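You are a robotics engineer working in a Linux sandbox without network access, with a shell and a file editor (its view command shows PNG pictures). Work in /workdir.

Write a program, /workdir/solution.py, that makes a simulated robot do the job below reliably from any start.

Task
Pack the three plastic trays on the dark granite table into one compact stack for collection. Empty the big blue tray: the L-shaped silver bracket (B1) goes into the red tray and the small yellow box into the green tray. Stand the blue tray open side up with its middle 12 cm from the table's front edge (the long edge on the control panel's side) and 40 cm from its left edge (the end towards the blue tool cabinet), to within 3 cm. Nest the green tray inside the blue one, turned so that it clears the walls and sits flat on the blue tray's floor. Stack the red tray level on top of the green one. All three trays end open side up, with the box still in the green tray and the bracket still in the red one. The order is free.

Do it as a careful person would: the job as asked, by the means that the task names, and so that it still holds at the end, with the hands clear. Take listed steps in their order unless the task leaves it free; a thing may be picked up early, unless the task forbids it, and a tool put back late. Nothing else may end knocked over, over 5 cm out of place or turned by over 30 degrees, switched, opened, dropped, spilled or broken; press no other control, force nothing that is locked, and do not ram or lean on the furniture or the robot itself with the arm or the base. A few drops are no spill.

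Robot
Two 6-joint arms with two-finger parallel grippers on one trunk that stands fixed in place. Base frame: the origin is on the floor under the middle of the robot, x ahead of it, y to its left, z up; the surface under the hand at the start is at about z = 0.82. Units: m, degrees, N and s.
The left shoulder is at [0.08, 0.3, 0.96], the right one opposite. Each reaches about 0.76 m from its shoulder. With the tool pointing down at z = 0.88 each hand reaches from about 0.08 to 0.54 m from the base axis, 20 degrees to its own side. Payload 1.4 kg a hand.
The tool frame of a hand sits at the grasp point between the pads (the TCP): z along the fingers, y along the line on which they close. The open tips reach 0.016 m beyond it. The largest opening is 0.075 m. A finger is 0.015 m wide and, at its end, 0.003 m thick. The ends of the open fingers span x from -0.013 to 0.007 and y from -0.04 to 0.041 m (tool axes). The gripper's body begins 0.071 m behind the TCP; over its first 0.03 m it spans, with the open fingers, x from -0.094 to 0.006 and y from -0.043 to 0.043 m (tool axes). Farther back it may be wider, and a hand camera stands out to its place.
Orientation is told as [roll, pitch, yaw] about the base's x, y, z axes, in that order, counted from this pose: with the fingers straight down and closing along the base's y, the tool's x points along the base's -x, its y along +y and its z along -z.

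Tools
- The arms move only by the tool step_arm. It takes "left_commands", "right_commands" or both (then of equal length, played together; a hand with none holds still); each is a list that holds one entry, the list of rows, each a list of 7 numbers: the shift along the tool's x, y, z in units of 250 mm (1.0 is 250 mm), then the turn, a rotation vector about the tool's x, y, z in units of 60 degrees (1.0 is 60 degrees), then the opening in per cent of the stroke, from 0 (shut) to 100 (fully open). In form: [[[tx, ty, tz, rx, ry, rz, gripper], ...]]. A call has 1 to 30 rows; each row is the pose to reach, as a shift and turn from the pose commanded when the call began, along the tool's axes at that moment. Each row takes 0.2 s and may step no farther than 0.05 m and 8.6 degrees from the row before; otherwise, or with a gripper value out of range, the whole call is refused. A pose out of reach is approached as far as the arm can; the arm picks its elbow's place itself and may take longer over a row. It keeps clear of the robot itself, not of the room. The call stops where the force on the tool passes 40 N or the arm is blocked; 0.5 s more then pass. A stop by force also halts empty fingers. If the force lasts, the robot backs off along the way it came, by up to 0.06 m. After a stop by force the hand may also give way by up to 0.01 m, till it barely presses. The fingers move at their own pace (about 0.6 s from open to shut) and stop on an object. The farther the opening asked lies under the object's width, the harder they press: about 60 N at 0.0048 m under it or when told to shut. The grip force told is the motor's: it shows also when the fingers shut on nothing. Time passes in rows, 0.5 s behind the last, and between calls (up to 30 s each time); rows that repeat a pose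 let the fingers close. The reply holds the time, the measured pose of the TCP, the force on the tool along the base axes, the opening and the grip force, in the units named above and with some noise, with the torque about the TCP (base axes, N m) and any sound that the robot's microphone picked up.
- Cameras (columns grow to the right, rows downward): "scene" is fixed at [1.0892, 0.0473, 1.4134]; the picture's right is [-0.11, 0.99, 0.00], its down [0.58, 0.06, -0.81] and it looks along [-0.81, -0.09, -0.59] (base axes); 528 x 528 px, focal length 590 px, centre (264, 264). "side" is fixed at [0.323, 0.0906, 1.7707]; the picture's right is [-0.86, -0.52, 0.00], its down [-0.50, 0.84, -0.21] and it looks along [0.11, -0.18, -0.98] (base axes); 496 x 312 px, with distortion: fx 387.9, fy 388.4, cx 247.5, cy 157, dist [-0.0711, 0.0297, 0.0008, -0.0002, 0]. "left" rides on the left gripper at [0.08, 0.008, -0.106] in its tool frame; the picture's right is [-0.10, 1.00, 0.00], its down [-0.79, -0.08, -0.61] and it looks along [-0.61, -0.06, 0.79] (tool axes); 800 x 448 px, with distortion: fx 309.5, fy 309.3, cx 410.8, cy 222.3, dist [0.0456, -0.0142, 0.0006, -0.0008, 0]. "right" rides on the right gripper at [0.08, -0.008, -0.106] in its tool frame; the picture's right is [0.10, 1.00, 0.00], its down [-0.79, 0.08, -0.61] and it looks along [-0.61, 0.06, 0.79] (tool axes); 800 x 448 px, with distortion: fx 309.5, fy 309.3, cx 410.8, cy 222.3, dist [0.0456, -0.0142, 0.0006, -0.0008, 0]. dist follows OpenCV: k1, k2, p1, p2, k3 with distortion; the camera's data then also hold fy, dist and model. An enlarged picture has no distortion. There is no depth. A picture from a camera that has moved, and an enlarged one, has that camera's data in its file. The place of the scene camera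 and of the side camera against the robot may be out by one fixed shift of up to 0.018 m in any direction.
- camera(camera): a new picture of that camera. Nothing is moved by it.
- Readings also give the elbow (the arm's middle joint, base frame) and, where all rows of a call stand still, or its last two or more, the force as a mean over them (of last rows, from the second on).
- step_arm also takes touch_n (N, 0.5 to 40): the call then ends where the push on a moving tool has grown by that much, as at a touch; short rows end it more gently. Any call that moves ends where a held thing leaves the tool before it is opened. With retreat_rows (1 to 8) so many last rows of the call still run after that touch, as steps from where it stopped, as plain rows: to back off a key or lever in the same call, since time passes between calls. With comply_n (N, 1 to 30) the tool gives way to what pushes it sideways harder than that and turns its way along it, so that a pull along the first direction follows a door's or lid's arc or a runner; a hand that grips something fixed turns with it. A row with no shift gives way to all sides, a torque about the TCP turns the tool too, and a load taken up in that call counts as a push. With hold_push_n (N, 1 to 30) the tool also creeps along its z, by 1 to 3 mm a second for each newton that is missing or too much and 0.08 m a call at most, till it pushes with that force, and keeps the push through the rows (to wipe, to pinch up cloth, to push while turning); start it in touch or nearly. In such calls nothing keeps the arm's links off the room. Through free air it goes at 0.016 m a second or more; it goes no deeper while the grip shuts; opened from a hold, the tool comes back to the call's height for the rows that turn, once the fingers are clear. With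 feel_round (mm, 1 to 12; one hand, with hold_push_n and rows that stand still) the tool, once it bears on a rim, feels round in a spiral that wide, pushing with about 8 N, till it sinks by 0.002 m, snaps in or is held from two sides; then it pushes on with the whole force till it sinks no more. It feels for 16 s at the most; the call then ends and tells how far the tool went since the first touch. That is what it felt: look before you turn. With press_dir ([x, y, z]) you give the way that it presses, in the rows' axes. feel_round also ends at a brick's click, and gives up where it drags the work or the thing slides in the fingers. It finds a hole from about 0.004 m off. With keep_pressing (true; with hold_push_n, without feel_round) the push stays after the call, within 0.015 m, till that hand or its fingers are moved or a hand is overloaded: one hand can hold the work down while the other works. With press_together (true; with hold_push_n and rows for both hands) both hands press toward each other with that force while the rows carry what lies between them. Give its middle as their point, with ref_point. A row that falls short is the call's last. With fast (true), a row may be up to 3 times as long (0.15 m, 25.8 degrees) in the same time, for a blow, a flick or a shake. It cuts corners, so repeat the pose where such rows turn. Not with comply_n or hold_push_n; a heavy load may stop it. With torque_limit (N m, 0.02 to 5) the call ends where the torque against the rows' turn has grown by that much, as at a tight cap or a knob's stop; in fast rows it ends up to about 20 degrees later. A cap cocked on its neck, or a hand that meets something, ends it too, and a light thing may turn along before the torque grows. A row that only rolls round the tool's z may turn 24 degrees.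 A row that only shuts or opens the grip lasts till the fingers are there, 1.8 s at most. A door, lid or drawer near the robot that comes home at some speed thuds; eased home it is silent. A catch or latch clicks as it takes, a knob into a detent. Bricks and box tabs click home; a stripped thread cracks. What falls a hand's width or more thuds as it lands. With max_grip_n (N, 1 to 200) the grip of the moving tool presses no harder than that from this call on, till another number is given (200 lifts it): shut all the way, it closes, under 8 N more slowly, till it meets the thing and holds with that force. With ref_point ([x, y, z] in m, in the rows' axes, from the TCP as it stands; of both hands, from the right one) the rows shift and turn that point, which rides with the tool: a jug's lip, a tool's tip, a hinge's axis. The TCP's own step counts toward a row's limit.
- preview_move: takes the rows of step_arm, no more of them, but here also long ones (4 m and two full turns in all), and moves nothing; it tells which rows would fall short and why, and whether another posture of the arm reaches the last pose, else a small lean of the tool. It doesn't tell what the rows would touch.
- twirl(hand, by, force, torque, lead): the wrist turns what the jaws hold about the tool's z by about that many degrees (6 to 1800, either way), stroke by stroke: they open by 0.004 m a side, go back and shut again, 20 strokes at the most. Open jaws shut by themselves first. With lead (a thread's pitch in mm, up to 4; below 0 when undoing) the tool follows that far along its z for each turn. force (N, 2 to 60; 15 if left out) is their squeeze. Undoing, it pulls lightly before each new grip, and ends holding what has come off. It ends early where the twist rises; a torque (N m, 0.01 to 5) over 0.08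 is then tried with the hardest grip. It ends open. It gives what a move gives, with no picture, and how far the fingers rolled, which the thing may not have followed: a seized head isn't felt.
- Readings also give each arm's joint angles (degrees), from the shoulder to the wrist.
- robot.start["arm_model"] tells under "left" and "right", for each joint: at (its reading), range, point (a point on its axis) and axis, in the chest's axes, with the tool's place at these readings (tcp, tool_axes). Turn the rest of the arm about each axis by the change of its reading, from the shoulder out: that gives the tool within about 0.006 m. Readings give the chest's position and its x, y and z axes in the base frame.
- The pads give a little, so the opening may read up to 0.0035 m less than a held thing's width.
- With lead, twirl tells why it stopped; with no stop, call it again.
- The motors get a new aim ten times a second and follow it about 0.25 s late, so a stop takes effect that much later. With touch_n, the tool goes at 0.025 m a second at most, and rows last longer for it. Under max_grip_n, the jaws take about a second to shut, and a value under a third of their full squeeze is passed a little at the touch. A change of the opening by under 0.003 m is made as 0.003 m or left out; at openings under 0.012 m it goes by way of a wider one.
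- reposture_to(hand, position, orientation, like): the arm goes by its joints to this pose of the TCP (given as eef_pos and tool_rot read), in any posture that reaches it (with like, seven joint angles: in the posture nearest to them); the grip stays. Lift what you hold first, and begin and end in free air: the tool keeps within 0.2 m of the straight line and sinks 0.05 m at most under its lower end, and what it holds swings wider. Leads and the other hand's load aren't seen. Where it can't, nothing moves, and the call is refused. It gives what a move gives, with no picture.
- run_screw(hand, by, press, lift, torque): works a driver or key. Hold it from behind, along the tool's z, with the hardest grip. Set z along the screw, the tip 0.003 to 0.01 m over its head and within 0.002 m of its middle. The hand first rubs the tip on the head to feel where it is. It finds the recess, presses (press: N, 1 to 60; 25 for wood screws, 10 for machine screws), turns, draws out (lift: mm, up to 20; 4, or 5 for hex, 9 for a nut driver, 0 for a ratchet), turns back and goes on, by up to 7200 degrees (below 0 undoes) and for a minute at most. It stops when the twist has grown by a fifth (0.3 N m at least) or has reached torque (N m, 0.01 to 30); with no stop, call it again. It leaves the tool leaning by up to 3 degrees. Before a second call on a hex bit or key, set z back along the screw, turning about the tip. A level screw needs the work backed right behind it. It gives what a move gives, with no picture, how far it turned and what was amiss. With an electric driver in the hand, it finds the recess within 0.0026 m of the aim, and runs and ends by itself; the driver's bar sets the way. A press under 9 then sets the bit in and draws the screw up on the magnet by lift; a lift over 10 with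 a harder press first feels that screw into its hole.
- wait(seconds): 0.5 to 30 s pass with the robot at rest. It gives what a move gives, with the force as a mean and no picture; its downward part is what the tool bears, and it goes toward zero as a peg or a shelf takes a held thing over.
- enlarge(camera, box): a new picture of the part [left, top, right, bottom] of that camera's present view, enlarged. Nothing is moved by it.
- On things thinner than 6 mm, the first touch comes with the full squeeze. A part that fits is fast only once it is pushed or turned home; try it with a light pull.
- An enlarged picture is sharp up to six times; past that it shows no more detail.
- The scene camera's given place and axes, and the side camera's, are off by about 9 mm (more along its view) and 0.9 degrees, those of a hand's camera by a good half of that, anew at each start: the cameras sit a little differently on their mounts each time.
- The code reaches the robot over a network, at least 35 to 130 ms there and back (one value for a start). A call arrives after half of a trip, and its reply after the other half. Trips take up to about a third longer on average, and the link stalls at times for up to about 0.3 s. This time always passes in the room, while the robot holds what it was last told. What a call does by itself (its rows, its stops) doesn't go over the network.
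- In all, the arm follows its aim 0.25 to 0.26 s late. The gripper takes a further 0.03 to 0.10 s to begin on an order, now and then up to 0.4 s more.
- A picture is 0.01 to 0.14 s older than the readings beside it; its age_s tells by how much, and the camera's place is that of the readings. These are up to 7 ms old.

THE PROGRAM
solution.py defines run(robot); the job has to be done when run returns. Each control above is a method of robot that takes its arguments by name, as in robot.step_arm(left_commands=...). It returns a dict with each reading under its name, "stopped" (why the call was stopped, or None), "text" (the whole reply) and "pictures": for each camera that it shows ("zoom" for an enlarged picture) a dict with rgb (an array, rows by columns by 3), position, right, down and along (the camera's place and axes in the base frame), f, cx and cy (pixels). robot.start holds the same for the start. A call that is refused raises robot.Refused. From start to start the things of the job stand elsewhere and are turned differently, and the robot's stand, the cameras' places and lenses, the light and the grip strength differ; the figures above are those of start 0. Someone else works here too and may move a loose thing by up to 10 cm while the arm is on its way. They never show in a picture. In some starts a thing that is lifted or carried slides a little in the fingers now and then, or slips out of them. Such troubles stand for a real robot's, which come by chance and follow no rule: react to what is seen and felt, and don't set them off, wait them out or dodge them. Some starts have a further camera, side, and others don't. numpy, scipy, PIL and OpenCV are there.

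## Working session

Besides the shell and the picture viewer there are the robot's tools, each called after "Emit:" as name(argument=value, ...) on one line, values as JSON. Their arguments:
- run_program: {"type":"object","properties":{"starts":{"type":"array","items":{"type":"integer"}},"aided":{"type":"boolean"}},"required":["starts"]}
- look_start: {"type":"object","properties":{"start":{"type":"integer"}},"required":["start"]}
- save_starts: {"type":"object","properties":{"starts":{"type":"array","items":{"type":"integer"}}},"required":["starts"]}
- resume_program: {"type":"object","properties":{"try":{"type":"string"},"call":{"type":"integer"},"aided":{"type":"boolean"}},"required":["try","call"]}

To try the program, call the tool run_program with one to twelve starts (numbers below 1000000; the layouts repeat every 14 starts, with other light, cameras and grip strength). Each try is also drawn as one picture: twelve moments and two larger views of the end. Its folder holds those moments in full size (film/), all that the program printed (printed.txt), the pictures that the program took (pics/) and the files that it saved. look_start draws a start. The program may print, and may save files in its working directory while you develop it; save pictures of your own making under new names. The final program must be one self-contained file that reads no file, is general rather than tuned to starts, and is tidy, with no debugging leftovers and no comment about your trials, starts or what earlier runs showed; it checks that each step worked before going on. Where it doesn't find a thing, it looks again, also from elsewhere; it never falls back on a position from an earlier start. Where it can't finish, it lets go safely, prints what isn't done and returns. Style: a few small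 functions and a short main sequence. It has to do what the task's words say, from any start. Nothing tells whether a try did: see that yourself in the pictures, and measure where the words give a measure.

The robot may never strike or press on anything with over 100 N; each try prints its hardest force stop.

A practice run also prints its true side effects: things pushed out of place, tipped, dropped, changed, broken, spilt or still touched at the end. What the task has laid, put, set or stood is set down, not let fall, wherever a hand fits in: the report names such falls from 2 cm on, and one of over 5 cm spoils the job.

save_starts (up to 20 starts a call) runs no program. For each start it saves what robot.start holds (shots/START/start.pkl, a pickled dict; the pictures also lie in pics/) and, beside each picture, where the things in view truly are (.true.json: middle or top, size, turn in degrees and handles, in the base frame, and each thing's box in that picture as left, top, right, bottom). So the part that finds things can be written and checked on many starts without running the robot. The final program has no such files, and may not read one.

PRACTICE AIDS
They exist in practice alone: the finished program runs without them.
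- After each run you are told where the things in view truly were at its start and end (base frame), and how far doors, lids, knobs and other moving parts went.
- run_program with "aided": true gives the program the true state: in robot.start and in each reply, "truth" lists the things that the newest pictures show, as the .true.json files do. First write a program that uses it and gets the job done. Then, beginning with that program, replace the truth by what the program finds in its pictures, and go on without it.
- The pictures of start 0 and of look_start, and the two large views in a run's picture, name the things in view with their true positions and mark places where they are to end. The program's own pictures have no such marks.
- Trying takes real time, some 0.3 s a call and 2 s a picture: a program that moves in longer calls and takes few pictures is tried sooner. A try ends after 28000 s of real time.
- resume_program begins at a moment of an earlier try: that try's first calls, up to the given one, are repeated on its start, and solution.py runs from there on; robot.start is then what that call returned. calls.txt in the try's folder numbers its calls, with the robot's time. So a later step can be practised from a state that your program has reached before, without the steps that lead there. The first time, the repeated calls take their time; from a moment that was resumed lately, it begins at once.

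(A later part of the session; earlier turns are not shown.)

Emit:
run_program(starts=[29,32,33,34,35,36,37,38], aided=true)

```text
start 29: the program ran to its end; ended at 285 s after 159 calls; force stops 3, the hardest at 48 N; side effects: none; picture: runs/016_start29/film.png
truly, at the start (base frame, m): angle bracket middle [0.579, -0.063, 0.831], turned -90.0 degrees; reject tray middle [0.52, 0.172, 0.837], turned -131.0 degrees; stylus box middle [0.576, -0.153, 0.832], turned 0.0 degrees; pass tray middle [0.449, -0.338, 0.837], turned 16.0 degrees; incoming tray middle [0.546, -0.091, 0.834], turned -90.0 degrees; granite table middle [0.95, -0.48, 0.755], turned -90.0 degrees; speed dial middle [0.64, -0.278, 0.852], turned to 75.0 degrees (shut 0.0, open 150.0); program dial middle [0.64, -0.344, 0.852], turned to 0.0 degrees (shut 0.0, open 150.0); minus y key middle [0.646, -0.428, 0.847], slid to -0.0 (shut 0.0, open 0.003); minus x key middle [0.676, -0.398, 0.847], slid to -0.0 (shut 0.0, open 0.003); dome light switch middle [0.706, -0.305, 0.846], turned to -11.0 degrees (shut -11.0, open 11.0); back light switch middle [0.706, -0.34, 0.846], turned to -11.0 degrees (shut -11.0, open 11.0); ring light switch middle [0.706, -0.27, 0.846], turned to 11.0 degrees (shut -11.0, open 11.0); plus x key middle [0.676, -0.458, 0.847], slid to -0.0 (shut 0.0, open 0.003); down key middle [0.654, -0.504, 0.847], slid to -0.0 (shut 0.0, open 0.003); plus y key middle [0.706, -0.428, 0.847], slid to -0.0 (shut 0.0, open 0.003)
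truly, at the end (base frame, m): angle bracket middle [0.544, 0.118, 0.827], turned -37.0 degrees; reject tray middle [0.418, 0.513, 0.017], turned 88.0 degrees; stylus box middle [0.488, -0.061, 0.832], turned -13.0 degrees; pass tray middle [0.449, -0.338, 0.837], turned 16.0 degrees; incoming tray middle [0.464, 0.001, 0.834], turned -97.0 degrees; granite table middle [0.95, -0.48, 0.755], turned -90.0 degrees; pin gauge middle [0.793, 0.286, 0.855], turned -90.0 degrees; pin gauge middle [0.793, 0.26, 0.855], turned -90.0 degrees; pin gauge middle [0.793, 0.234, 0.855], turned -90.0 degrees; pin rack middle [0.793, 0.22, 0.832], turned -90.0 degrees; pin gauge middle [0.793, 0.208, 0.855], turned -90.0 degrees; pin gauge middle [0.793, 0.182, 0.855], turned -90.0 degrees; pin gauge middle [0.793, 0.155, 0.855], turned -90.0 degrees; program dial middle [0.64, -0.344, 0.852], turned to 0.0 degrees (shut 0.0, open 150.0); speed dial middle [0.64, -0.278, 0.852], turned to 75.0 degrees (shut 0.0, open 150.0); gauge block middle [0.925, 0.3, 0.834], turned -91.0 degrees
truly, parts that move: speed dial turns from 0 (shut) to 150 (open) degrees: 75 at the start, 75 to 75 on the way, 75 at the end; program dial turns from 0 (shut) to 150 (open) degrees: 0 at the start, 0 to 0 on the way, 0 at the end; minus y key slides from 0 (shut) to 3 (open) mm: -0 at the start, -0 to -0 on the way, -0 at the end; minus x key slides from 0 (shut) to 3 (open) mm: -0 at the start, -0 to -0 on the way, -0 at the end; dome light switch turns from -11 (shut) to 11 (open) degrees: -11 at the start, -11 to -11 on the way, -11 at the end; back light switch turns from -11 (shut) to 11 (open) degrees: -11 at the start, -11 to -11 on the way, -11 at the end; ring light switch turns from -11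 (shut) to 11 (open) degrees: 11 at the start, 11 to 11 on the way, 11 at the end; plus x key slides from 0 (shut) to 3 (open) mm: -0 at the start, -0 to -0 on the way, -0 at the end
The blue tray slipped out of the fingers.
The bracket slipped out of the fingers.
The blue tray slipped out of the fingers.
meError('repeats')
                             ^^^^^^^^^^^^^^^^^^^^^^^^^^^^^
RuntimeError: repeats

start 32: the program ran to its end; ended at 231 s after 171 calls; force stops 0; side effects: none; picture: runs/016_start32/film.png
truly, at the start (base frame, m): angle bracket middle [0.63, -0.027, 0.831], turned -90.0 degrees; reject tray middle [0.551, 0.176, 0.837], turned 65.0 degrees; stylus box middle [0.627, -0.117, 0.832], turned 0.0 degrees; pass tray middle [0.509, -0.337, 0.837], turned 38.0 degrees; incoming tray middle [0.597, -0.055, 0.834], turned -90.0 degrees; granite table middle [1.0, -0.48, 0.755], turned -90.0 degrees; speed dial middle [0.69, -0.278, 0.852], turned to 75.0 degrees (shut 0.0, open 150.0); program dial middle [0.69, -0.344, 0.852], turned to 0.0 degrees (shut 0.0, open 150.0); minus y key middle [0.696, -0.428, 0.847], slid to -0.0 (shut 0.0, open 0.003); minus x key middle [0.726, -0.398, 0.847], slid to -0.0 (shut 0.0, open 0.003); dome light switch middle [0.756, -0.305, 0.846], turned to -11.0 degrees (shut -11.0, open 11.0); back light switch middle [0.756, -0.34, 0.846], turned to -11.0 degrees (shut -11.0, open 11.0); ring light switch middle [0.756, -0.27, 0.846], turned to 11.0 degrees (shut -11.0, open 11.0); plus x key middle [0.726, -0.458, 0.847], slid to -0.0 (shut 0.0, open 0.003); down key middle [0.704, -0.504, 0.847], slid to -0.0 (shut 0.0, open 0.003); plus y key middle [0.756, -0.428, 0.847], slid to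 -0.0 (shut 0.0, open 0.003)
truly, at the end (base frame, m): angle bracket middle [0.514, -0.066, 0.87], turned 180.0 degrees; reject tray middle [0.519, -0.052, 0.876], turned -1.0 degrees; stylus box middle [0.517, -0.046, 0.836], turned 45.0 degrees; pass tray middle [0.516, -0.045, 0.841], turned 90.0 degrees; incoming tray middle [0.514, -0.047, 0.834], turned -90.0 degrees; granite table middle [1.0, -0.48, 0.755], turned -90.0 degrees; program dial middle [0.69, -0.344, 0.852], turned to 0.0 degrees (shut 0.0, open 150.0); minus y key middle [0.696, -0.428, 0.847], slid to -0.0 (shut 0.0, open 0.003); speed dial middle [0.69, -0.278, 0.852], turned to 75.0 degrees (shut 0.0, open 150.0); down key middle [0.704, -0.504, 0.847], slid to -0.0 (shut 0.0, open 0.003); minus x key middle [0.726, -0.398, 0.847], slid to -0.0 (shut 0.0, open 0.003); plus x key middle [0.726, -0.458, 0.847], slid to -0.0 (shut 0.0, open 0.003); park key middle [0.704, -0.55, 0.847], slid to -0.0 (shut 0.0, open 0.003); back light switch middle [0.756, -0.34, 0.846], turned to -11.0 degrees (shut -11.0, open 11.0); plus y key middle [0.756, -0.428, 0.847], slid to -0.0 (shut 0.0, open 0.003); dome light switch middle [0.756, -0.305, 0.846], turned to -11.0 degrees (shut -11.0, open 11.0)
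truly, parts that move: speed dial turns from 0 (shut) to 150 (open) degrees: 75 at the start, 75 to 75 on the way, 75 at the end; program dial turns from 0 (shut) to 150 (open) degrees: 0 at the start, 0 to 0 on the way, 0 at the end; minus y key slides from 0 (shut) to 3 (open) mm: -0 at the start, -0 to -0 on the way, -0 at the end; minus x key slides from 0 (shut) to 3 (open) mm: -0 at the start, -0 to -0 on the way, -0 at the end; dome light switch turns from -11 (shut) to 11 (open) degrees: -11 at the start, -11 to -11 on the way, -11 at the end; back light switch turns from -11 (shut) to 11 (open) degrees: -11 at the start, -11 to -11 on the way, -11 at the end; ring light switch turns from -11 (shut) to 11 (open) degrees: 11 at the start, 11 to 11 on the way, 11 at the end; plus x key slides from 0 (shut) to 3 (open) mm: -0 at the start, -0 to -0 on the way, -0 at the end
The yellow box slipped out of the fingers.
The red tray slipped out of the fingers.
The trays are stacked, with the box in the green one and the bracket in the red one.

start 33: the program ran to its end; ended at 241 s after 177 calls; force stops 0; side effects: none; picture: runs/016_start33/film.png
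truly, at the start (base frame, m): angle bracket middle [0.578, 0.076, 0.831], turned -90.0 degrees; reject tray middle [0.463, 0.262, 0.837], turned -129.0 degrees; stylus box middle [0.575, -0.014, 0.832], turned 0.0 degrees; pass tray middle [0.437, -0.248, 0.837], turned -44.0 degrees; incoming tray middle [0.545, 0.048, 0.834], turned -90.0 degrees; granite table middle [0.95, -0.38, 0.755], turned -90.0 degrees; program dial middle [0.64, -0.244, 0.852], turned to 0.0 degrees (shut 0.0, open 150.0); minus y key middle [0.646, -0.328, 0.847], slid to -0.0 (shut 0.0, open 0.003); speed dial middle [0.64, -0.178, 0.852], turned to 75.0 degrees (shut 0.0, open 150.0); down key middle [0.654, -0.404, 0.847], slid to -0.0 (shut 0.0, open 0.003); minus x key middle [0.676, -0.298, 0.847], slid to -0.0 (shut 0.0, open 0.003); plus x key middle [0.676, -0.358, 0.847], slid to -0.0 (shut 0.0, open 0.003); park key middle [0.654, -0.45, 0.847], slid to -0.0 (shut 0.0, open 0.003); plus y key middle [0.706, -0.328, 0.847], slid to -0.0 (shut 0.0, open 0.003); back light switch middle [0.706, -0.24, 0.846], turned to -11.0 degrees (shut -11.0, open 11.0); run key middle [0.654, -0.49, 0.847], slid to -0.0 (shut 0.0, open 0.003)
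truly, at the end (base frame, m): angle bracket middle [0.464, 0.047, 0.87], turned -135.0 degrees; reject tray middle [0.463, 0.056, 0.876], turned 180.0 degrees; stylus box middle [0.462, 0.055, 0.836], turned -45.0 degrees; pass tray middle [0.463, 0.057, 0.841], turned -90.0 degrees; incoming tray middle [0.463, 0.052, 0.834], turned -90.0 degrees; granite table middle [0.95, -0.38, 0.755], turned -90.0 degrees; minus y key middle [0.646, -0.328, 0.847], slid to -0.0 (shut 0.0, open 0.003); down key middle [0.654, -0.404, 0.847], slid to -0.0 (shut 0.0, open 0.003); park key middle [0.654, -0.45, 0.847], slid to -0.0 (shut 0.0, open 0.003); program dial middle [0.64, -0.244, 0.852], turned to 0.0 degrees (shut 0.0, open 150.0); run key middle [0.654, -0.49, 0.847], slid to -0.0 (shut 0.0, open 0.003); plus x key middle [0.676, -0.358, 0.847], slid to -0.0 (shut 0.0, open 0.003); minus x key middle [0.676, -0.298, 0.847], slid to -0.0 (shut 0.0, open 0.003); up key middle [0.701, -0.404, 0.847], slid to -0.0 (shut 0.0, open 0.003); speed dial middle [0.64, -0.178, 0.852], turned to 75.0 degrees (shut 0.0, open 150.0); zero key middle [0.701, -0.45, 0.847], slid to -0.0 (shut 0.0, open 0.003)
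truly, parts that move: program dial turns from 0 (shut) to 150 (open) degrees: 0 at the start, 0 to 0 on the way, 0 at the end; minus y key slides from 0 (shut) to 3 (open) mm: -0 at the start, -0 to -0 on the way, -0 at the end; speed dial turns from 0 (shut) to 150 (open) degrees: 75 at the start, 75 to 75 on the way, 75 at the end; down key slides from 0 (shut) to 3 (open) mm: -0 at the start, -0 to -0 on the way, -0 at the end; minus x key slides from 0 (shut) to 3 (open) mm: -0 at the start, -0 to -0 on the way, -0 at the end; plus x key slides from 0 (shut) to 3 (open) mm: -0 at the start, -0 to -0 on the way, -0 at the end; park key slides from 0 (shut) to 3 (open) mm: -0 at the start, -0 to -0 on the way, -0 at the end; plus y key slides from 0 (shut) to 3 (open) mm: -0 at the start, -0 to -0 on the way, -0 at the end
The bracket slipped out of the fingers.
The yellow box slipped out of the fingers.
The red tray slipped out of the fingers.
The trays are stacked, with the box in the green one and the bracket in the red one.

start 34: the program ran to its end; ended at 217 s after 154 calls; force stops 0; side effects: none; picture: runs/016_start34/film.png
truly, at the start (base frame, m): angle bracket middle [0.632, -0.025, 0.831], turned -90.0 degrees; reject tray middle [0.499, 0.166, 0.837], turned 124.0 degrees; stylus box middle [0.629, -0.115, 0.832], turned 0.0 degrees; pass tray middle [0.518, -0.331, 0.837], turned 20.0 degrees; incoming tray middle [0.599, -0.053, 0.834], turned -90.0 degrees; granite table middle [0.95, -0.48, 0.755], turned -90.0 degrees; speed dial middle [0.64, -0.278, 0.852], turned to 75.0 degrees (shut 0.0, open 150.0); program dial middle [0.64, -0.344, 0.852], turned to 0.0 degrees (shut 0.0, open 150.0); minus y key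 middle [0.646, -0.428, 0.847], slid to -0.0 (shut 0.0, open 0.003); minus x key middle [0.676, -0.398, 0.847], slid to -0.0 (shut 0.0, open 0.003); dome light switch middle [0.706, -0.305, 0.846], turned to -11.0 degrees (shut -11.0, open 11.0); ring light switch middle [0.706, -0.27, 0.846], turned to 11.0 degrees (shut -11.0, open 11.0); back light switch middle [0.706, -0.34, 0.846], turned to -11.0 degrees (shut -11.0, open 11.0); plus x key middle [0.676, -0.458, 0.847], slid to -0.0 (shut 0.0, open 0.003); down key middle [0.654, -0.504, 0.847], slid to -0.0 (shut 0.0, open 0.003); plus y key middle [0.706, -0.428, 0.847], slid to -0.0 (shut 0.0, open 0.003)
truly, at the end (base frame, m): angle bracket middle [0.49, -0.059, 0.886], turned 28.0 degrees; reject tray middle [0.463, -0.046, 0.876], turned -180.0 degrees; stylus box middle [0.464, -0.045, 0.836], turned 45.0 degrees; pass tray middle [0.462, -0.045, 0.841], turned 91.0 degrees; incoming tray middle [0.461, -0.046, 0.834], turned -89.0 degrees; granite table middle [0.95, -0.48, 0.755], turned -90.0 degrees; program dial middle [0.64, -0.344, 0.852], turned to 0.0 degrees (shut 0.0, open 150.0); minus y key middle [0.646, -0.428, 0.847], slid to -0.0 (shut 0.0, open 0.003); speed dial middle [0.64, -0.278, 0.852], turned to 75.0 degrees (shut 0.0, open 150.0); minus x key middle [0.676, -0.398, 0.847], slid to -0.0 (shut 0.0, open 0.003); down key middle [0.654, -0.504, 0.847], slid to -0.0 (shut 0.0, open 0.003); plus x key middle [0.676, -0.458, 0.847], slid to -0.0 (shut 0.0, open 0.003); park key middle [0.654, -0.55, 0.847], slid to -0.0 (shut 0.0, open 0.003); back light switch middle [0.706, -0.34, 0.846], turned to -11.0 degrees (shut -11.0, open 11.0); plus y key middle [0.706, -0.428, 0.847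], slid to -0.0 (shut 0.0, open 0.003); dome light switch middle [0.706, -0.305, 0.846], turned to -11.0 degrees (shut -11.0, open 11.0)
truly, parts that move: speed dial turns from 0 (shut) to 150 (open) degrees: 75 at the start, 75 to 75 on the way, 75 at the end; program dial turns from 0 (shut) to 150 (open) degrees: 0 at the start, 0 to 0 on the way, 0 at the end; minus y key slides from 0 (shut) to 3 (open) mm: -0 at the start, -0 to -0 on the way, -0 at the end; minus x key slides from 0 (shut) to 3 (open) mm: -0 at the start, -0 to -0 on the way, -0 at the end; dome light switch turns from -11 (shut) to 11 (open) degrees: -11 at the start, -11 to -11 on the way, -11 at the end; ring light switch turns from -11 (shut) to 11 (open) degrees: 11 at the start, 11 to 11 on the way, 11 at the end; back light switch turns from -11 (shut) to 11 (open) degrees: -11 at the start, -11 to -11 on the way, -11 at the end; plus x key slides from 0 (shut) to 3 (open) mm: -0 at the start, -0 to -0 on the way, -0 at the end
The bracket slipped out of the fingers.
The yellow box slipped out of the fingers.
The trays are stacked, with the box in the green one and the bracket in the red one.

start 35: the program ran to its end; ended at 318 s after 221 calls; force stops 0; side effects: none; picture: runs/016_start35/film.png
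truly, at the start (base frame, m): angle bracket middle [0.569, -0.041, 0.831], turned -90.0 degrees; reject tray middle [0.47, 0.185, 0.837], turned 0.0 degrees; stylus box middle [0.566, -0.131, 0.832], turned 0.0 degrees; pass tray middle [0.481, -0.322, 0.837], turned -11.0 degrees; incoming tray middle [0.536, -0.069, 0.834], turned -90.0 degrees; granite table middle [0.95, -0.48, 0.755], turned -90.0 degrees; speed dial middle [0.64, -0.278, 0.852], turned to 75.0 degrees (shut 0.0, open 150.0); program dial middle [0.64, -0.344, 0.852], turned to 0.0 degrees (shut 0.0, open 150.0); minus y key middle [0.646, -0.428, 0.847], slid to -0.0 (shut 0.0, open 0.003); minus x key middle [0.676, -0.398, 0.847], slid to -0.0 (shut 0.0, open 0.003); dome light switch middle [0.706, -0.305, 0.846], turned to -11.0 degrees (shut -11.0, open 11.0); back light switch middle [0.706, -0.34, 0.846], turned to -11.0 degrees (shut -11.0, open 11.0); ring light switch middle [0.706, -0.27, 0.846], turned to 11.0 degrees (shut -11.0, open 11.0); plus x key middle [0.676, -0.458, 0.847], slid to -0.0 (shut 0.0, open 0.003); down key middle [0.654, -0.504, 0.847], slid to -0.0 (shut 0.0, open 0.003); plus y key middle [0.706, -0.428, 0.847], slid to -0.0 (shut 0.0, open 0.003)
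truly, at the end (base frame, m): angle bracket middle [0.477, -0.04, 0.87], turned 1.0 degrees; reject tray middle [0.467, -0.046, 0.876], turned 1.0 degrees; stylus box middle [0.458, -0.046, 0.836], turned 91.0 degrees; pass tray middle [0.464, -0.046, 0.841], turned 91.0 degrees; incoming tray middle [0.463, -0.046, 0.834], turned -89.0 degrees; granite table middle [0.95, -0.48, 0.755], turned -90.0 degrees; program dial middle [0.64, -0.344, 0.852], turned to 0.0 degrees (shut 0.0, open 150.0); speed dial middle [0.64, -0.278, 0.852], turned to 75.0 degrees (shut 0.0, open 150.0); minus y key middle [0.646, -0.428, 0.847], slid to -0.0 (shut 0.0, open 0.003); minus x key middle [0.676, -0.398, 0.847], slid to -0.0 (shut 0.0, open 0.003); down key middle [0.654, -0.504, 0.847], slid to -0.0 (shut 0.0, open 0.003); plus x key middle [0.676, -0.458, 0.847], slid to -0.0 (shut 0.0, open 0.003); back light switch middle [0.706, -0.34, 0.846], turned to -11.0 degrees (shut -11.0, open 11.0); dome light switch middle [0.706, -0.305, 0.846], turned to -11.0 degrees (shut -11.0, open 11.0); park key middle [0.654, -0.55, 0.847], slid to -0.0 (shut 0.0, open 0.003); plus y key middle [0.706, -0.428, 0.847], slid to -0.0 (shut 0.0, open 0.003)
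truly, parts that move: speed dial turns from 0 (shut) to 150 (open) degrees: 75 at the start, 75 to 75 on the way, 75 at the end; program dial turns from 0 (shut) to 150 (open) degrees: 0 at the start, 0 to 0 on the way, 0 at the end; minus y key slides from 0 (shut) to 3 (open) mm: -0 at the start, -0 to -0 on the way, -0 at the end; minus x key slides from 0 (shut) to 3 (open) mm: -0 at the start, -0 to -0 on the way, -0 at the end; dome light switch turns from -11 (shut) to 11 (open) degrees: -11 at the start, -11 to -11 on the way, -11 at the end; back light switch turns from -11 (shut) to 11 (open) degrees: -11 at the start, -11 to -11 on the way, -11 at the end; ring light switch turns from -11 (shut) to 11 (open) degrees: 11 at the start, 11 to 11 on the way, 11 at the end; plus x key slides from 0 (shut) to 3 (open) mm: -0 at the start, -0 to -0 on the way, -0 at the end
The blue tray slipped out of the fingers.
The bracket slipped out of the fingers.
The yellow box slipped out of the fingers.
The green tray slipped out of the fingers.
The red tray slipped out of the fingers.
The trays are stacked, with the box in the green one and the bracket in the red one.

start 36: the program ran to its end; ended at 187 s after 134 calls; force stops 0; side effects: none; picture: runs/016_start36/film.png
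truly, at the start (base frame, m): angle bracket middle [0.621, 0.002, 0.831], turned -90.0 degrees; reject tray middle [0.474, 0.158, 0.837], turned -17.0 degrees; stylus box middle [0.618, -0.088, 0.832], turned 0.0 degrees; pass tray middle [0.535, -0.336, 0.837], turned 13.0 degrees; incoming tray middle [0.588, -0.026, 0.834], turned -90.0 degrees; granite table middle [1.0, -0.48, 0.755], turned -90.0 degrees; speed dial middle [0.69, -0.278, 0.852], turned to 75.0 degrees (shut 0.0, open 150.0); program dial middle [0.69, -0.344, 0.852], turned to 0.0 degrees (shut 0.0, open 150.0); minus y key middle [0.696, -0.428, 0.847], slid to -0.0 (shut 0.0, open 0.003); minus x key middle [0.726, -0.398, 0.847], slid to -0.0 (shut 0.0, open 0.003); dome light switch middle [0.756, -0.305, 0.846], turned to -11.0 degrees (shut -11.0, open 11.0); ring light switch middle [0.756, -0.27, 0.846], turned to 11.0 degrees (shut -11.0, open 11.0); back light switch middle [0.756, -0.34, 0.846], turned to -11.0 degrees (shut -11.0, open 11.0); plus x key middle [0.726, -0.458, 0.847], slid to -0.0 (shut 0.0, open 0.003); down key middle [0.704, -0.504, 0.847], slid to -0.0 (shut 0.0, open 0.003); plus y key middle [0.756, -0.428, 0.847], slid to -0.0 (shut 0.0, open 0.003)
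truly, at the end (base frame, m): angle bracket middle [0.555, -0.098, 0.901], turned -86.0 degrees; reject tray middle [0.517, -0.049, 0.876], turned -1.0 degrees; stylus box middle [0.518, -0.046, 0.836], turned 89.0 degrees; pass tray middle [0.516, -0.048, 0.841], turned 89.0 degrees; incoming tray middle [0.515, -0.049, 0.834], turned -91.0 degrees; granite table middle [1.0, -0.48, 0.755], turned -90.0 degrees; program dial middle [0.69, -0.344, 0.852], turned to 0.0 degrees (shut 0.0, open 150.0); minus y key middle [0.696, -0.428, 0.847], slid to -0.0 (shut 0.0, open 0.003); speed dial middle [0.69, -0.278, 0.852], turned to 75.0 degrees (shut 0.0, open 150.0); down key middle [0.704, -0.504, 0.847], slid to -0.0 (shut 0.0, open 0.003); minus x key middle [0.726, -0.398, 0.847], slid to -0.0 (shut 0.0, open 0.003); plus x key middle [0.726, -0.458, 0.847], slid to -0.0 (shut 0.0, open 0.003); park key middle [0.704, -0.55, 0.847], slid to -0.0 (shut 0.0, open 0.003); back light switch middle [0.756, -0.34, 0.846], turned to -11.0 degrees (shut -11.0, open 11.0); plus y key middle [0.756, -0.428, 0.847], slid to -0.0 (shut 0.0, open 0.003)
truly, parts that move: speed dial turns from 0 (shut) to 150 (open) degrees: 75 at the start, 75 to 75 on the way, 75 at the end; program dial turns from 0 (shut) to 150 (open) degrees: 0 at the start, 0 to 0 on the way, 0 at the end; minus y key slides from 0 (shut) to 3 (open) mm: -0 at the start, -0 to -0 on the way, -0 at the end; minus x key slides from 0 (shut) to 3 (open) mm: -0 at the start, -0 to -0 on the way, -0 at the end; dome light switch turns from -11 (shut) to 11 (open) degrees: -11 at the start, -11 to -11 on the way, -11 at the end; ring light switch turns from -11 (shut) to 11 (open) degrees: 11 at the start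, 11 to 11 on the way, 11 at the end; back light switch turns from -11 (shut) to 11 (open) degrees: -11 at the start, -11 to -11 on the way, -11 at the end; plus x key slides from 0 (shut) to 3 (open) mm: -0 at the start, -0 to -0 on the way, -0 at the end
The bracket slipped out of the fingers.
The green tray slipped out of the fingers.
The trays are stacked, with the box in the green one and the bracket in the red one.

start 37: the program ran to its end; ended at 212 s after 150 calls; force stops 0; side effects: none; picture: runs/016_start37/film.png
truly, at the start (base frame, m): angle bracket middle [0.604, 0.083, 0.831], turned -90.0 degrees; reject tray middle [0.518, 0.272, 0.837], turned -157.0 degrees; stylus box middle [0.601, -0.007, 0.832], turned 0.0 degrees; pass tray middle [0.46, -0.193, 0.837], turned 14.0 degrees; incoming tray middle [0.571, 0.055, 0.834], turned -90.0 degrees; granite table middle [0.95, -0.43, 0.755], turned -90.0 degrees; program dial middle [0.64, -0.294, 0.852], turned to 0.0 degrees (shut 0.0, open 150.0); speed dial middle [0.64, -0.228, 0.852], turned to 75.0 degrees (shut 0.0, open 150.0); minus x key middle [0.676, -0.348, 0.847], slid to -0.0 (shut 0.0, open 0.003); plus x key middle [0.676, -0.408, 0.847], slid to -0.0 (shut 0.0, open 0.003); down key middle [0.654, -0.454, 0.847], slid to -0.0 (shut 0.0, open 0.003); back light switch middle [0.706, -0.29, 0.846], turned to -11.0 degrees (shut -11.0, open 11.0); dome light switch middle [0.706, -0.255, 0.846], turned to -11.0 degrees (shut -11.0, open 11.0); plus y key middle [0.706, -0.378, 0.847], slid to -0.0 (shut 0.0, open 0.003); ring light switch middle [0.706, -0.22, 0.846], turned to 11.0 degrees (shut -11.0, open 11.0); park key middle [0.654, -0.5,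 0.847], slid to -0.0 (shut 0.0, open 0.003)
truly, at the end (base frame, m): angle bracket middle [0.473, -0.004, 0.87], turned -92.0 degrees; reject tray middle [0.464, 0.004, 0.876], turned 180.0 degrees; stylus box middle [0.487, 0.006, 0.836], turned 79.0 degrees; pass tray middle [0.464, 0.007, 0.841], turned 90.0 degrees; incoming tray middle [0.461, 0.005, 0.834], turned -90.0 degrees; granite table middle [0.95, -0.43, 0.755], turned -90.0 degrees; program dial middle [0.64, -0.294, 0.852], turned to 0.0 degrees (shut 0.0, open 150.0); minus y key middle [0.646, -0.378, 0.847], slid to -0.0 (shut 0.0, open 0.003); speed dial middle [0.64, -0.228, 0.852], turned to 75.0 degrees (shut 0.0, open 150.0); down key middle [0.654, -0.454, 0.847], slid to -0.0 (shut 0.0, open 0.003); minus x key middle [0.676, -0.348, 0.847], slid to -0.0 (shut 0.0, open 0.003); plus x key middle [0.676, -0.408, 0.847], slid to -0.0 (shut 0.0, open 0.003); park key middle [0.654, -0.5, 0.847], slid to -0.0 (shut 0.0, open 0.003); run key middle [0.654, -0.54, 0.847], slid to -0.0 (shut 0.0, open 0.003); plus y key middle [0.706, -0.378, 0.847], slid to -0.0 (shut 0.0, open 0.003); back light switch middle [0.706, -0.29, 0.846], turned to -11.0 degrees (shut -11.0, open 11.0)
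truly, parts that move: program dial turns from 0 (shut) to 150 (open) degrees: 0 at the start, 0 to 0 on the way, 0 at the end; speed dial turns from 0 (shut) to 150 (open) degrees: 75 at the start, 75 to 75 on the way, 75 at the end; minus x key slides from 0 (shut) to 3 (open) mm: -0 at the start, -0 to -0 on the way, -0 at the end; plus x key slides from 0 (shut) to 3 (open) mm: -0 at the start, -0 to -0 on the way, -0 at the end; down key slides from 0 (shut) to 3 (open) mm: -0 at the start, -0 to -0 on the way, -0 at the end; back light switch turns from -11 (shut) to 11 (open) degrees: -11 at the start, -11 to -11 on the way, -11 at the end; dome light switch turns from -11 (shut) to 11 (open) degrees: -11 at the start, -11 to -11 on the way, -11 at the end; plus y key slides from 0 (shut) to 3 (open) mm: -0 at the start, -0 to -0 on the way, -0 at the end
The bracket slipped out of the fingers.
The yellow box slipped out of the fingers.
The trays are stacked, with the box in the green one and the bracket in the red one.

start 38: the program ran to its end; ended at 185 s after 126 calls; force stops 0; side effects: none; picture: runs/016_start38/film.png
truly, at the start (base frame, m): angle bracket middle [0.589, 0.063, 0.831], turned -90.0 degrees; reject tray middle [0.51, 0.28, 0.837], turned 69.0 degrees; stylus box middle [0.586, -0.027, 0.832], turned 0.0 degrees; pass tray middle [0.466, -0.184, 0.837], turned 128.0 degrees; incoming tray middle [0.556, 0.035, 0.834], turned -90.0 degrees; granite table middle [0.9, -0.38, 0.755], turned -90.0 degrees; program dial middle [0.59, -0.244, 0.852], turned to 0.0 degrees (shut 0.0, open 150.0); minus y key middle [0.596, -0.328, 0.847], slid to -0.0 (shut 0.0, open 0.003); speed dial middle [0.59, -0.178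, 0.852], turned to 75.0 degrees (shut 0.0, open 150.0); minus x key middle [0.626, -0.298, 0.847], slid to -0.0 (shut 0.0, open 0.003); park key middle [0.604, -0.45, 0.847], slid to -0.0 (shut 0.0, open 0.003); plus y key middle [0.656, -0.328, 0.847], slid to -0.0 (shut 0.0, open 0.003); back light switch middle [0.656, -0.24, 0.846], turned to -11.0 degrees (shut -11.0, open 11.0); up key middle [0.651, -0.404, 0.847], slid to -0.0 (shut 0.0, open 0.003); dome light switch middle [0.656, -0.205, 0.846], turned to -11.0 degrees (shut -11.0, open 11.0); run key middle [0.604, -0.49, 0.847], slid to -0.0 (shut 0.0, open 0.003)
truly, at the end (base frame, m): angle bracket middle [0.527, 0.262, 0.831], turned -23.0 degrees; reject tray middle [0.51, 0.28, 0.837], turned 70.0 degrees; stylus box middle [0.452, -0.072, 0.831], turned -29.0 degrees; pass tray middle [0.413, -0.23, 0.837], turned 128.0 degrees; incoming tray middle [0.413, 0.05, 0.834], turned -90.0 degrees; granite table middle [0.9, -0.38, 0.755], turned -90.0 degrees; minus y key middle [0.596, -0.328, 0.847], slid to -0.0 (shut 0.0, open 0.003); down key middle [0.604, -0.404, 0.847], slid to -0.0 (shut 0.0, open 0.003); program dial middle [0.59, -0.244, 0.852], turned to 0.0 degrees (shut 0.0, open 150.0); park key middle [0.604, -0.45, 0.847], slid to -0.0 (shut 0.0, open 0.003); plus x key middle [0.626, -0.358, 0.847], slid to -0.0 (shut 0.0, open 0.003); run key middle [0.604, -0.49, 0.847], slid to -0.0 (shut 0.0, open 0.003); minus x key middle [0.626, -0.298, 0.847], slid to -0.0 (shut 0.0, open 0.003); speed dial middle [0.59, -0.178, 0.852], turned to 75.0 degrees (shut 0.0, open 150.0); up key middle [0.651, -0.404, 0.847], slid to -0.0 (shut 0.0, open 0.003); plus y key middle [0.656, -0.328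, 0.847], slid to -0.0 (shut 0.0, open 0.003)
truly, parts that move: program dial turns from 0 (shut) to 150 (open) degrees: 0 at the start, 0 to 0 on the way, 0 at the end; minus y key slides from 0 (shut) to 3 (open) mm: -0 at the start, -0 to -0 on the way, -0 at the end; speed dial turns from 0 (shut) to 150 (open) degrees: 75 at the start, 75 to 75 on the way, 75 at the end; minus x key slides from 0 (shut) to 3 (open) mm: -0 at the start, -0 to -0 on the way, -0 at the end; park key slides from 0 (shut) to 3 (open) mm: -0 at the start, -0 to -0 on the way, -0 at the end; plus y key slides from 0 (shut) to 3 (open) mm: -0 at the start, -0 to -0 on the way, -0 at the end; back light switch turns from -11 (shut) to 11 (open) degrees: -11 at the start, -11 to -11 on the way, -11 at the end; up key slides from 0 (shut) to 3 (open) mm: -0 at the start, -0 to -0 on the way, -0 at the end
The blue tray slipped out of the fingers.
The bracket slipped out of the fingers.
The yellow box slipped out of the fingers.
meError('repeats')
                             ^^^^^^^^^^^^^^^^^^^^^^^^^^^^^
RuntimeError: repeats
```

```bash
cd /workdir && ls && wc -l src/*.py && cat src/a_geometry.py
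```

```text
bench.py
build.sh
col.py
ed.py
err.pkl
fing.pkl
fing.py
fing2.py
fing3.py
jolt.py
kin.py
m.png
m_hand.png
m_scene.png
mc.py
mc1.txt
mc2.txt
mont.py
pics
replay.py
runs
shots
show.py
solution.py
src
src_bak1
start0
summ.py
t1.py
t10.py
t11.py
t12.py
t13.py
t14.py
t15.py
t16.py
t17.py
t2.py
t3.py
t4.py
t5.py
t6.py
t7.py
t8.py
t9.py
trouble.py
truth.py
x_cycle.py
  117 src/a_geometry.py
  396 src/b_vision.py
  167 src/c_hand.py
  281 src/d_world.py
  278 src/e_job.py
  112 src/z_dev.py
 1351 total
"""Packs the three trays into one stack: blue at its place, green nested in it, red on top.

Lengths are in metres and angles in radians. A pose is a 4 x 4 matrix in the base frame.
The pose of a thing is that of the middle of its underside, with x along its long side.
"""
import collections
import contextlib
import copy
import itertools

import cv2
import numpy as np
from scipy.spatial.distance import cdist
from scipy.spatial.transform import Rotation

DEG = np.pi / 180
FROM_FRONT, FROM_LEFT = 0.12, 0.40       # the blue tray's place on the table
TABLE_Z, BEVEL = 0.82, 0.004             # the table's top, and the width of the bevel round it
ATTEMPTS = 14                            # five moves if nothing goes wrong
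WALL, FLOOR = 0.003, 0.004               # thickness of a tray's walls and floor
LEAST_CONTENTS = 0.0003                  # square metres that a thing in a tray covers at the least
STROKE = 0.075
JOINT_SLACK = np.radians([0.2, 0.65, 0.3, 0.3, 0.25, 0.35])      # how far friction holds each joint back
TOOL_DOWN = np.diag([-1.0, 1.0, -1.0])

# One finger in the tool frame, with y counted outward from its pad.
FINGER_INNER = np.array([[5, 0, 16], [-6.4, 0, 13], [-15.4, 0, 3], [-25.3, 0, -12], [-35.5, 0, -28]]) / 1000
FINGER_OUTER = np.array([[6, 2.5, 16], [6.7, 4.1, 6], [5, 7.4, -5], [7, 12.1, -25], [6.4, 21.5, -45]]) / 1000
FINGER_ROOT = np.array([[7, 27, -66], [-60, 0, -66], [-60, 27, -66]]) / 1000
PAD = np.array([-3, 0, 6]) / 1000
BODY = np.array(list(itertools.product((-100, 100), (-60, 60), (-70, -260)))) / 1000
PALM = np.array([[7, -75, -62], [7, 75, -62], [7, 75, -100], [7, -75, -100]]) / 1000

# The bracket's top face about its centre of mass, and its holes (x, y, radius).
BRACKET_CONTOUR = np.array([[-23, -17], [37, -17], [37, 1], [-1, 1], [-1, 29], [-23, 29]]) / 1000
BRACKET_HOLES = np.array([[-12, -8, 5], [27, -9, 3], [-12, 18, 3]]) / 1000

# How many pixels each round of a fit searches to either side of an outline.
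WIDE_FIT = (50, 40, 25, 15, 8, 5, 3, 3)
CLOSE_FIT = (8, 8, 5, 3, 3)


class Unfinished(Exception):
    """The job cannot be carried on."""


class Slipped(Exception):
    """The thing is no longer in the fingers."""


# ---------------------------------------------------------------- poses

def turn(vector):
    return cv2.Rodrigues(np.asarray(vector, float))[0]


def pose_at(position, rotation=np.eye(3)):
    pose = np.eye(4)
    pose[:3, :3], pose[:3, 3] = rotation, position
    return pose


def level_pose(position, yaw=0.0):
    return pose_at(position, turn([0, 0, yaw]))


def raised(pose, height):
    return pose_at([0, 0, height]) @ pose


def with_height(pose, z):
    return raised(pose, z - pose[2, 3])


def transform(pose, points):
    return points @ pose[:3, :3].T + pose[:3, 3]


def local(pose, points):
    return (points - pose[:3, 3]) @ pose[:3, :3]


def nudged(pose, step):
    """The pose shifted by step[:3] and turned about its own origin by step[3:]."""
    return pose_at(pose[:3, 3] + step[:3], turn(step[3:]) @ pose[:3, :3])


def difference(pose, origin):
    """The step that nudges origin onto pose."""
    rotation = Rotation.from_matrix(pose[:3, :3] @ origin[:3, :3].T)
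    return np.r_[pose[:3, 3] - origin[:3, 3], rotation.as_rotvec()]


def yaw_of(pose):
    return np.arctan2(pose[1, 0], pose[0, 0])


def tilt_of(pose):
    return np.arccos(np.clip(pose[2, 2], -1, 1))


def apart(a, b):
    """Level distance between two poses."""
    return np.linalg.norm(a[:2, 3] - b[:2, 3])


def off_by(pose, goal):
    """The level miss between two poses, with a turn counted by what it does to a tray's wall."""
    step = difference(pose, goal)
    return max(np.linalg.norm(step[:2]), 0.06 * np.linalg.norm(step[3:]))


def doubt(across, height, tilt, yaw):
    """Standard deviations of a pose, from millimetres and degrees."""
    return np.r_[np.array([across, across, height]) / 1000, np.array([tilt, tilt, yaw]) * DEG]
```

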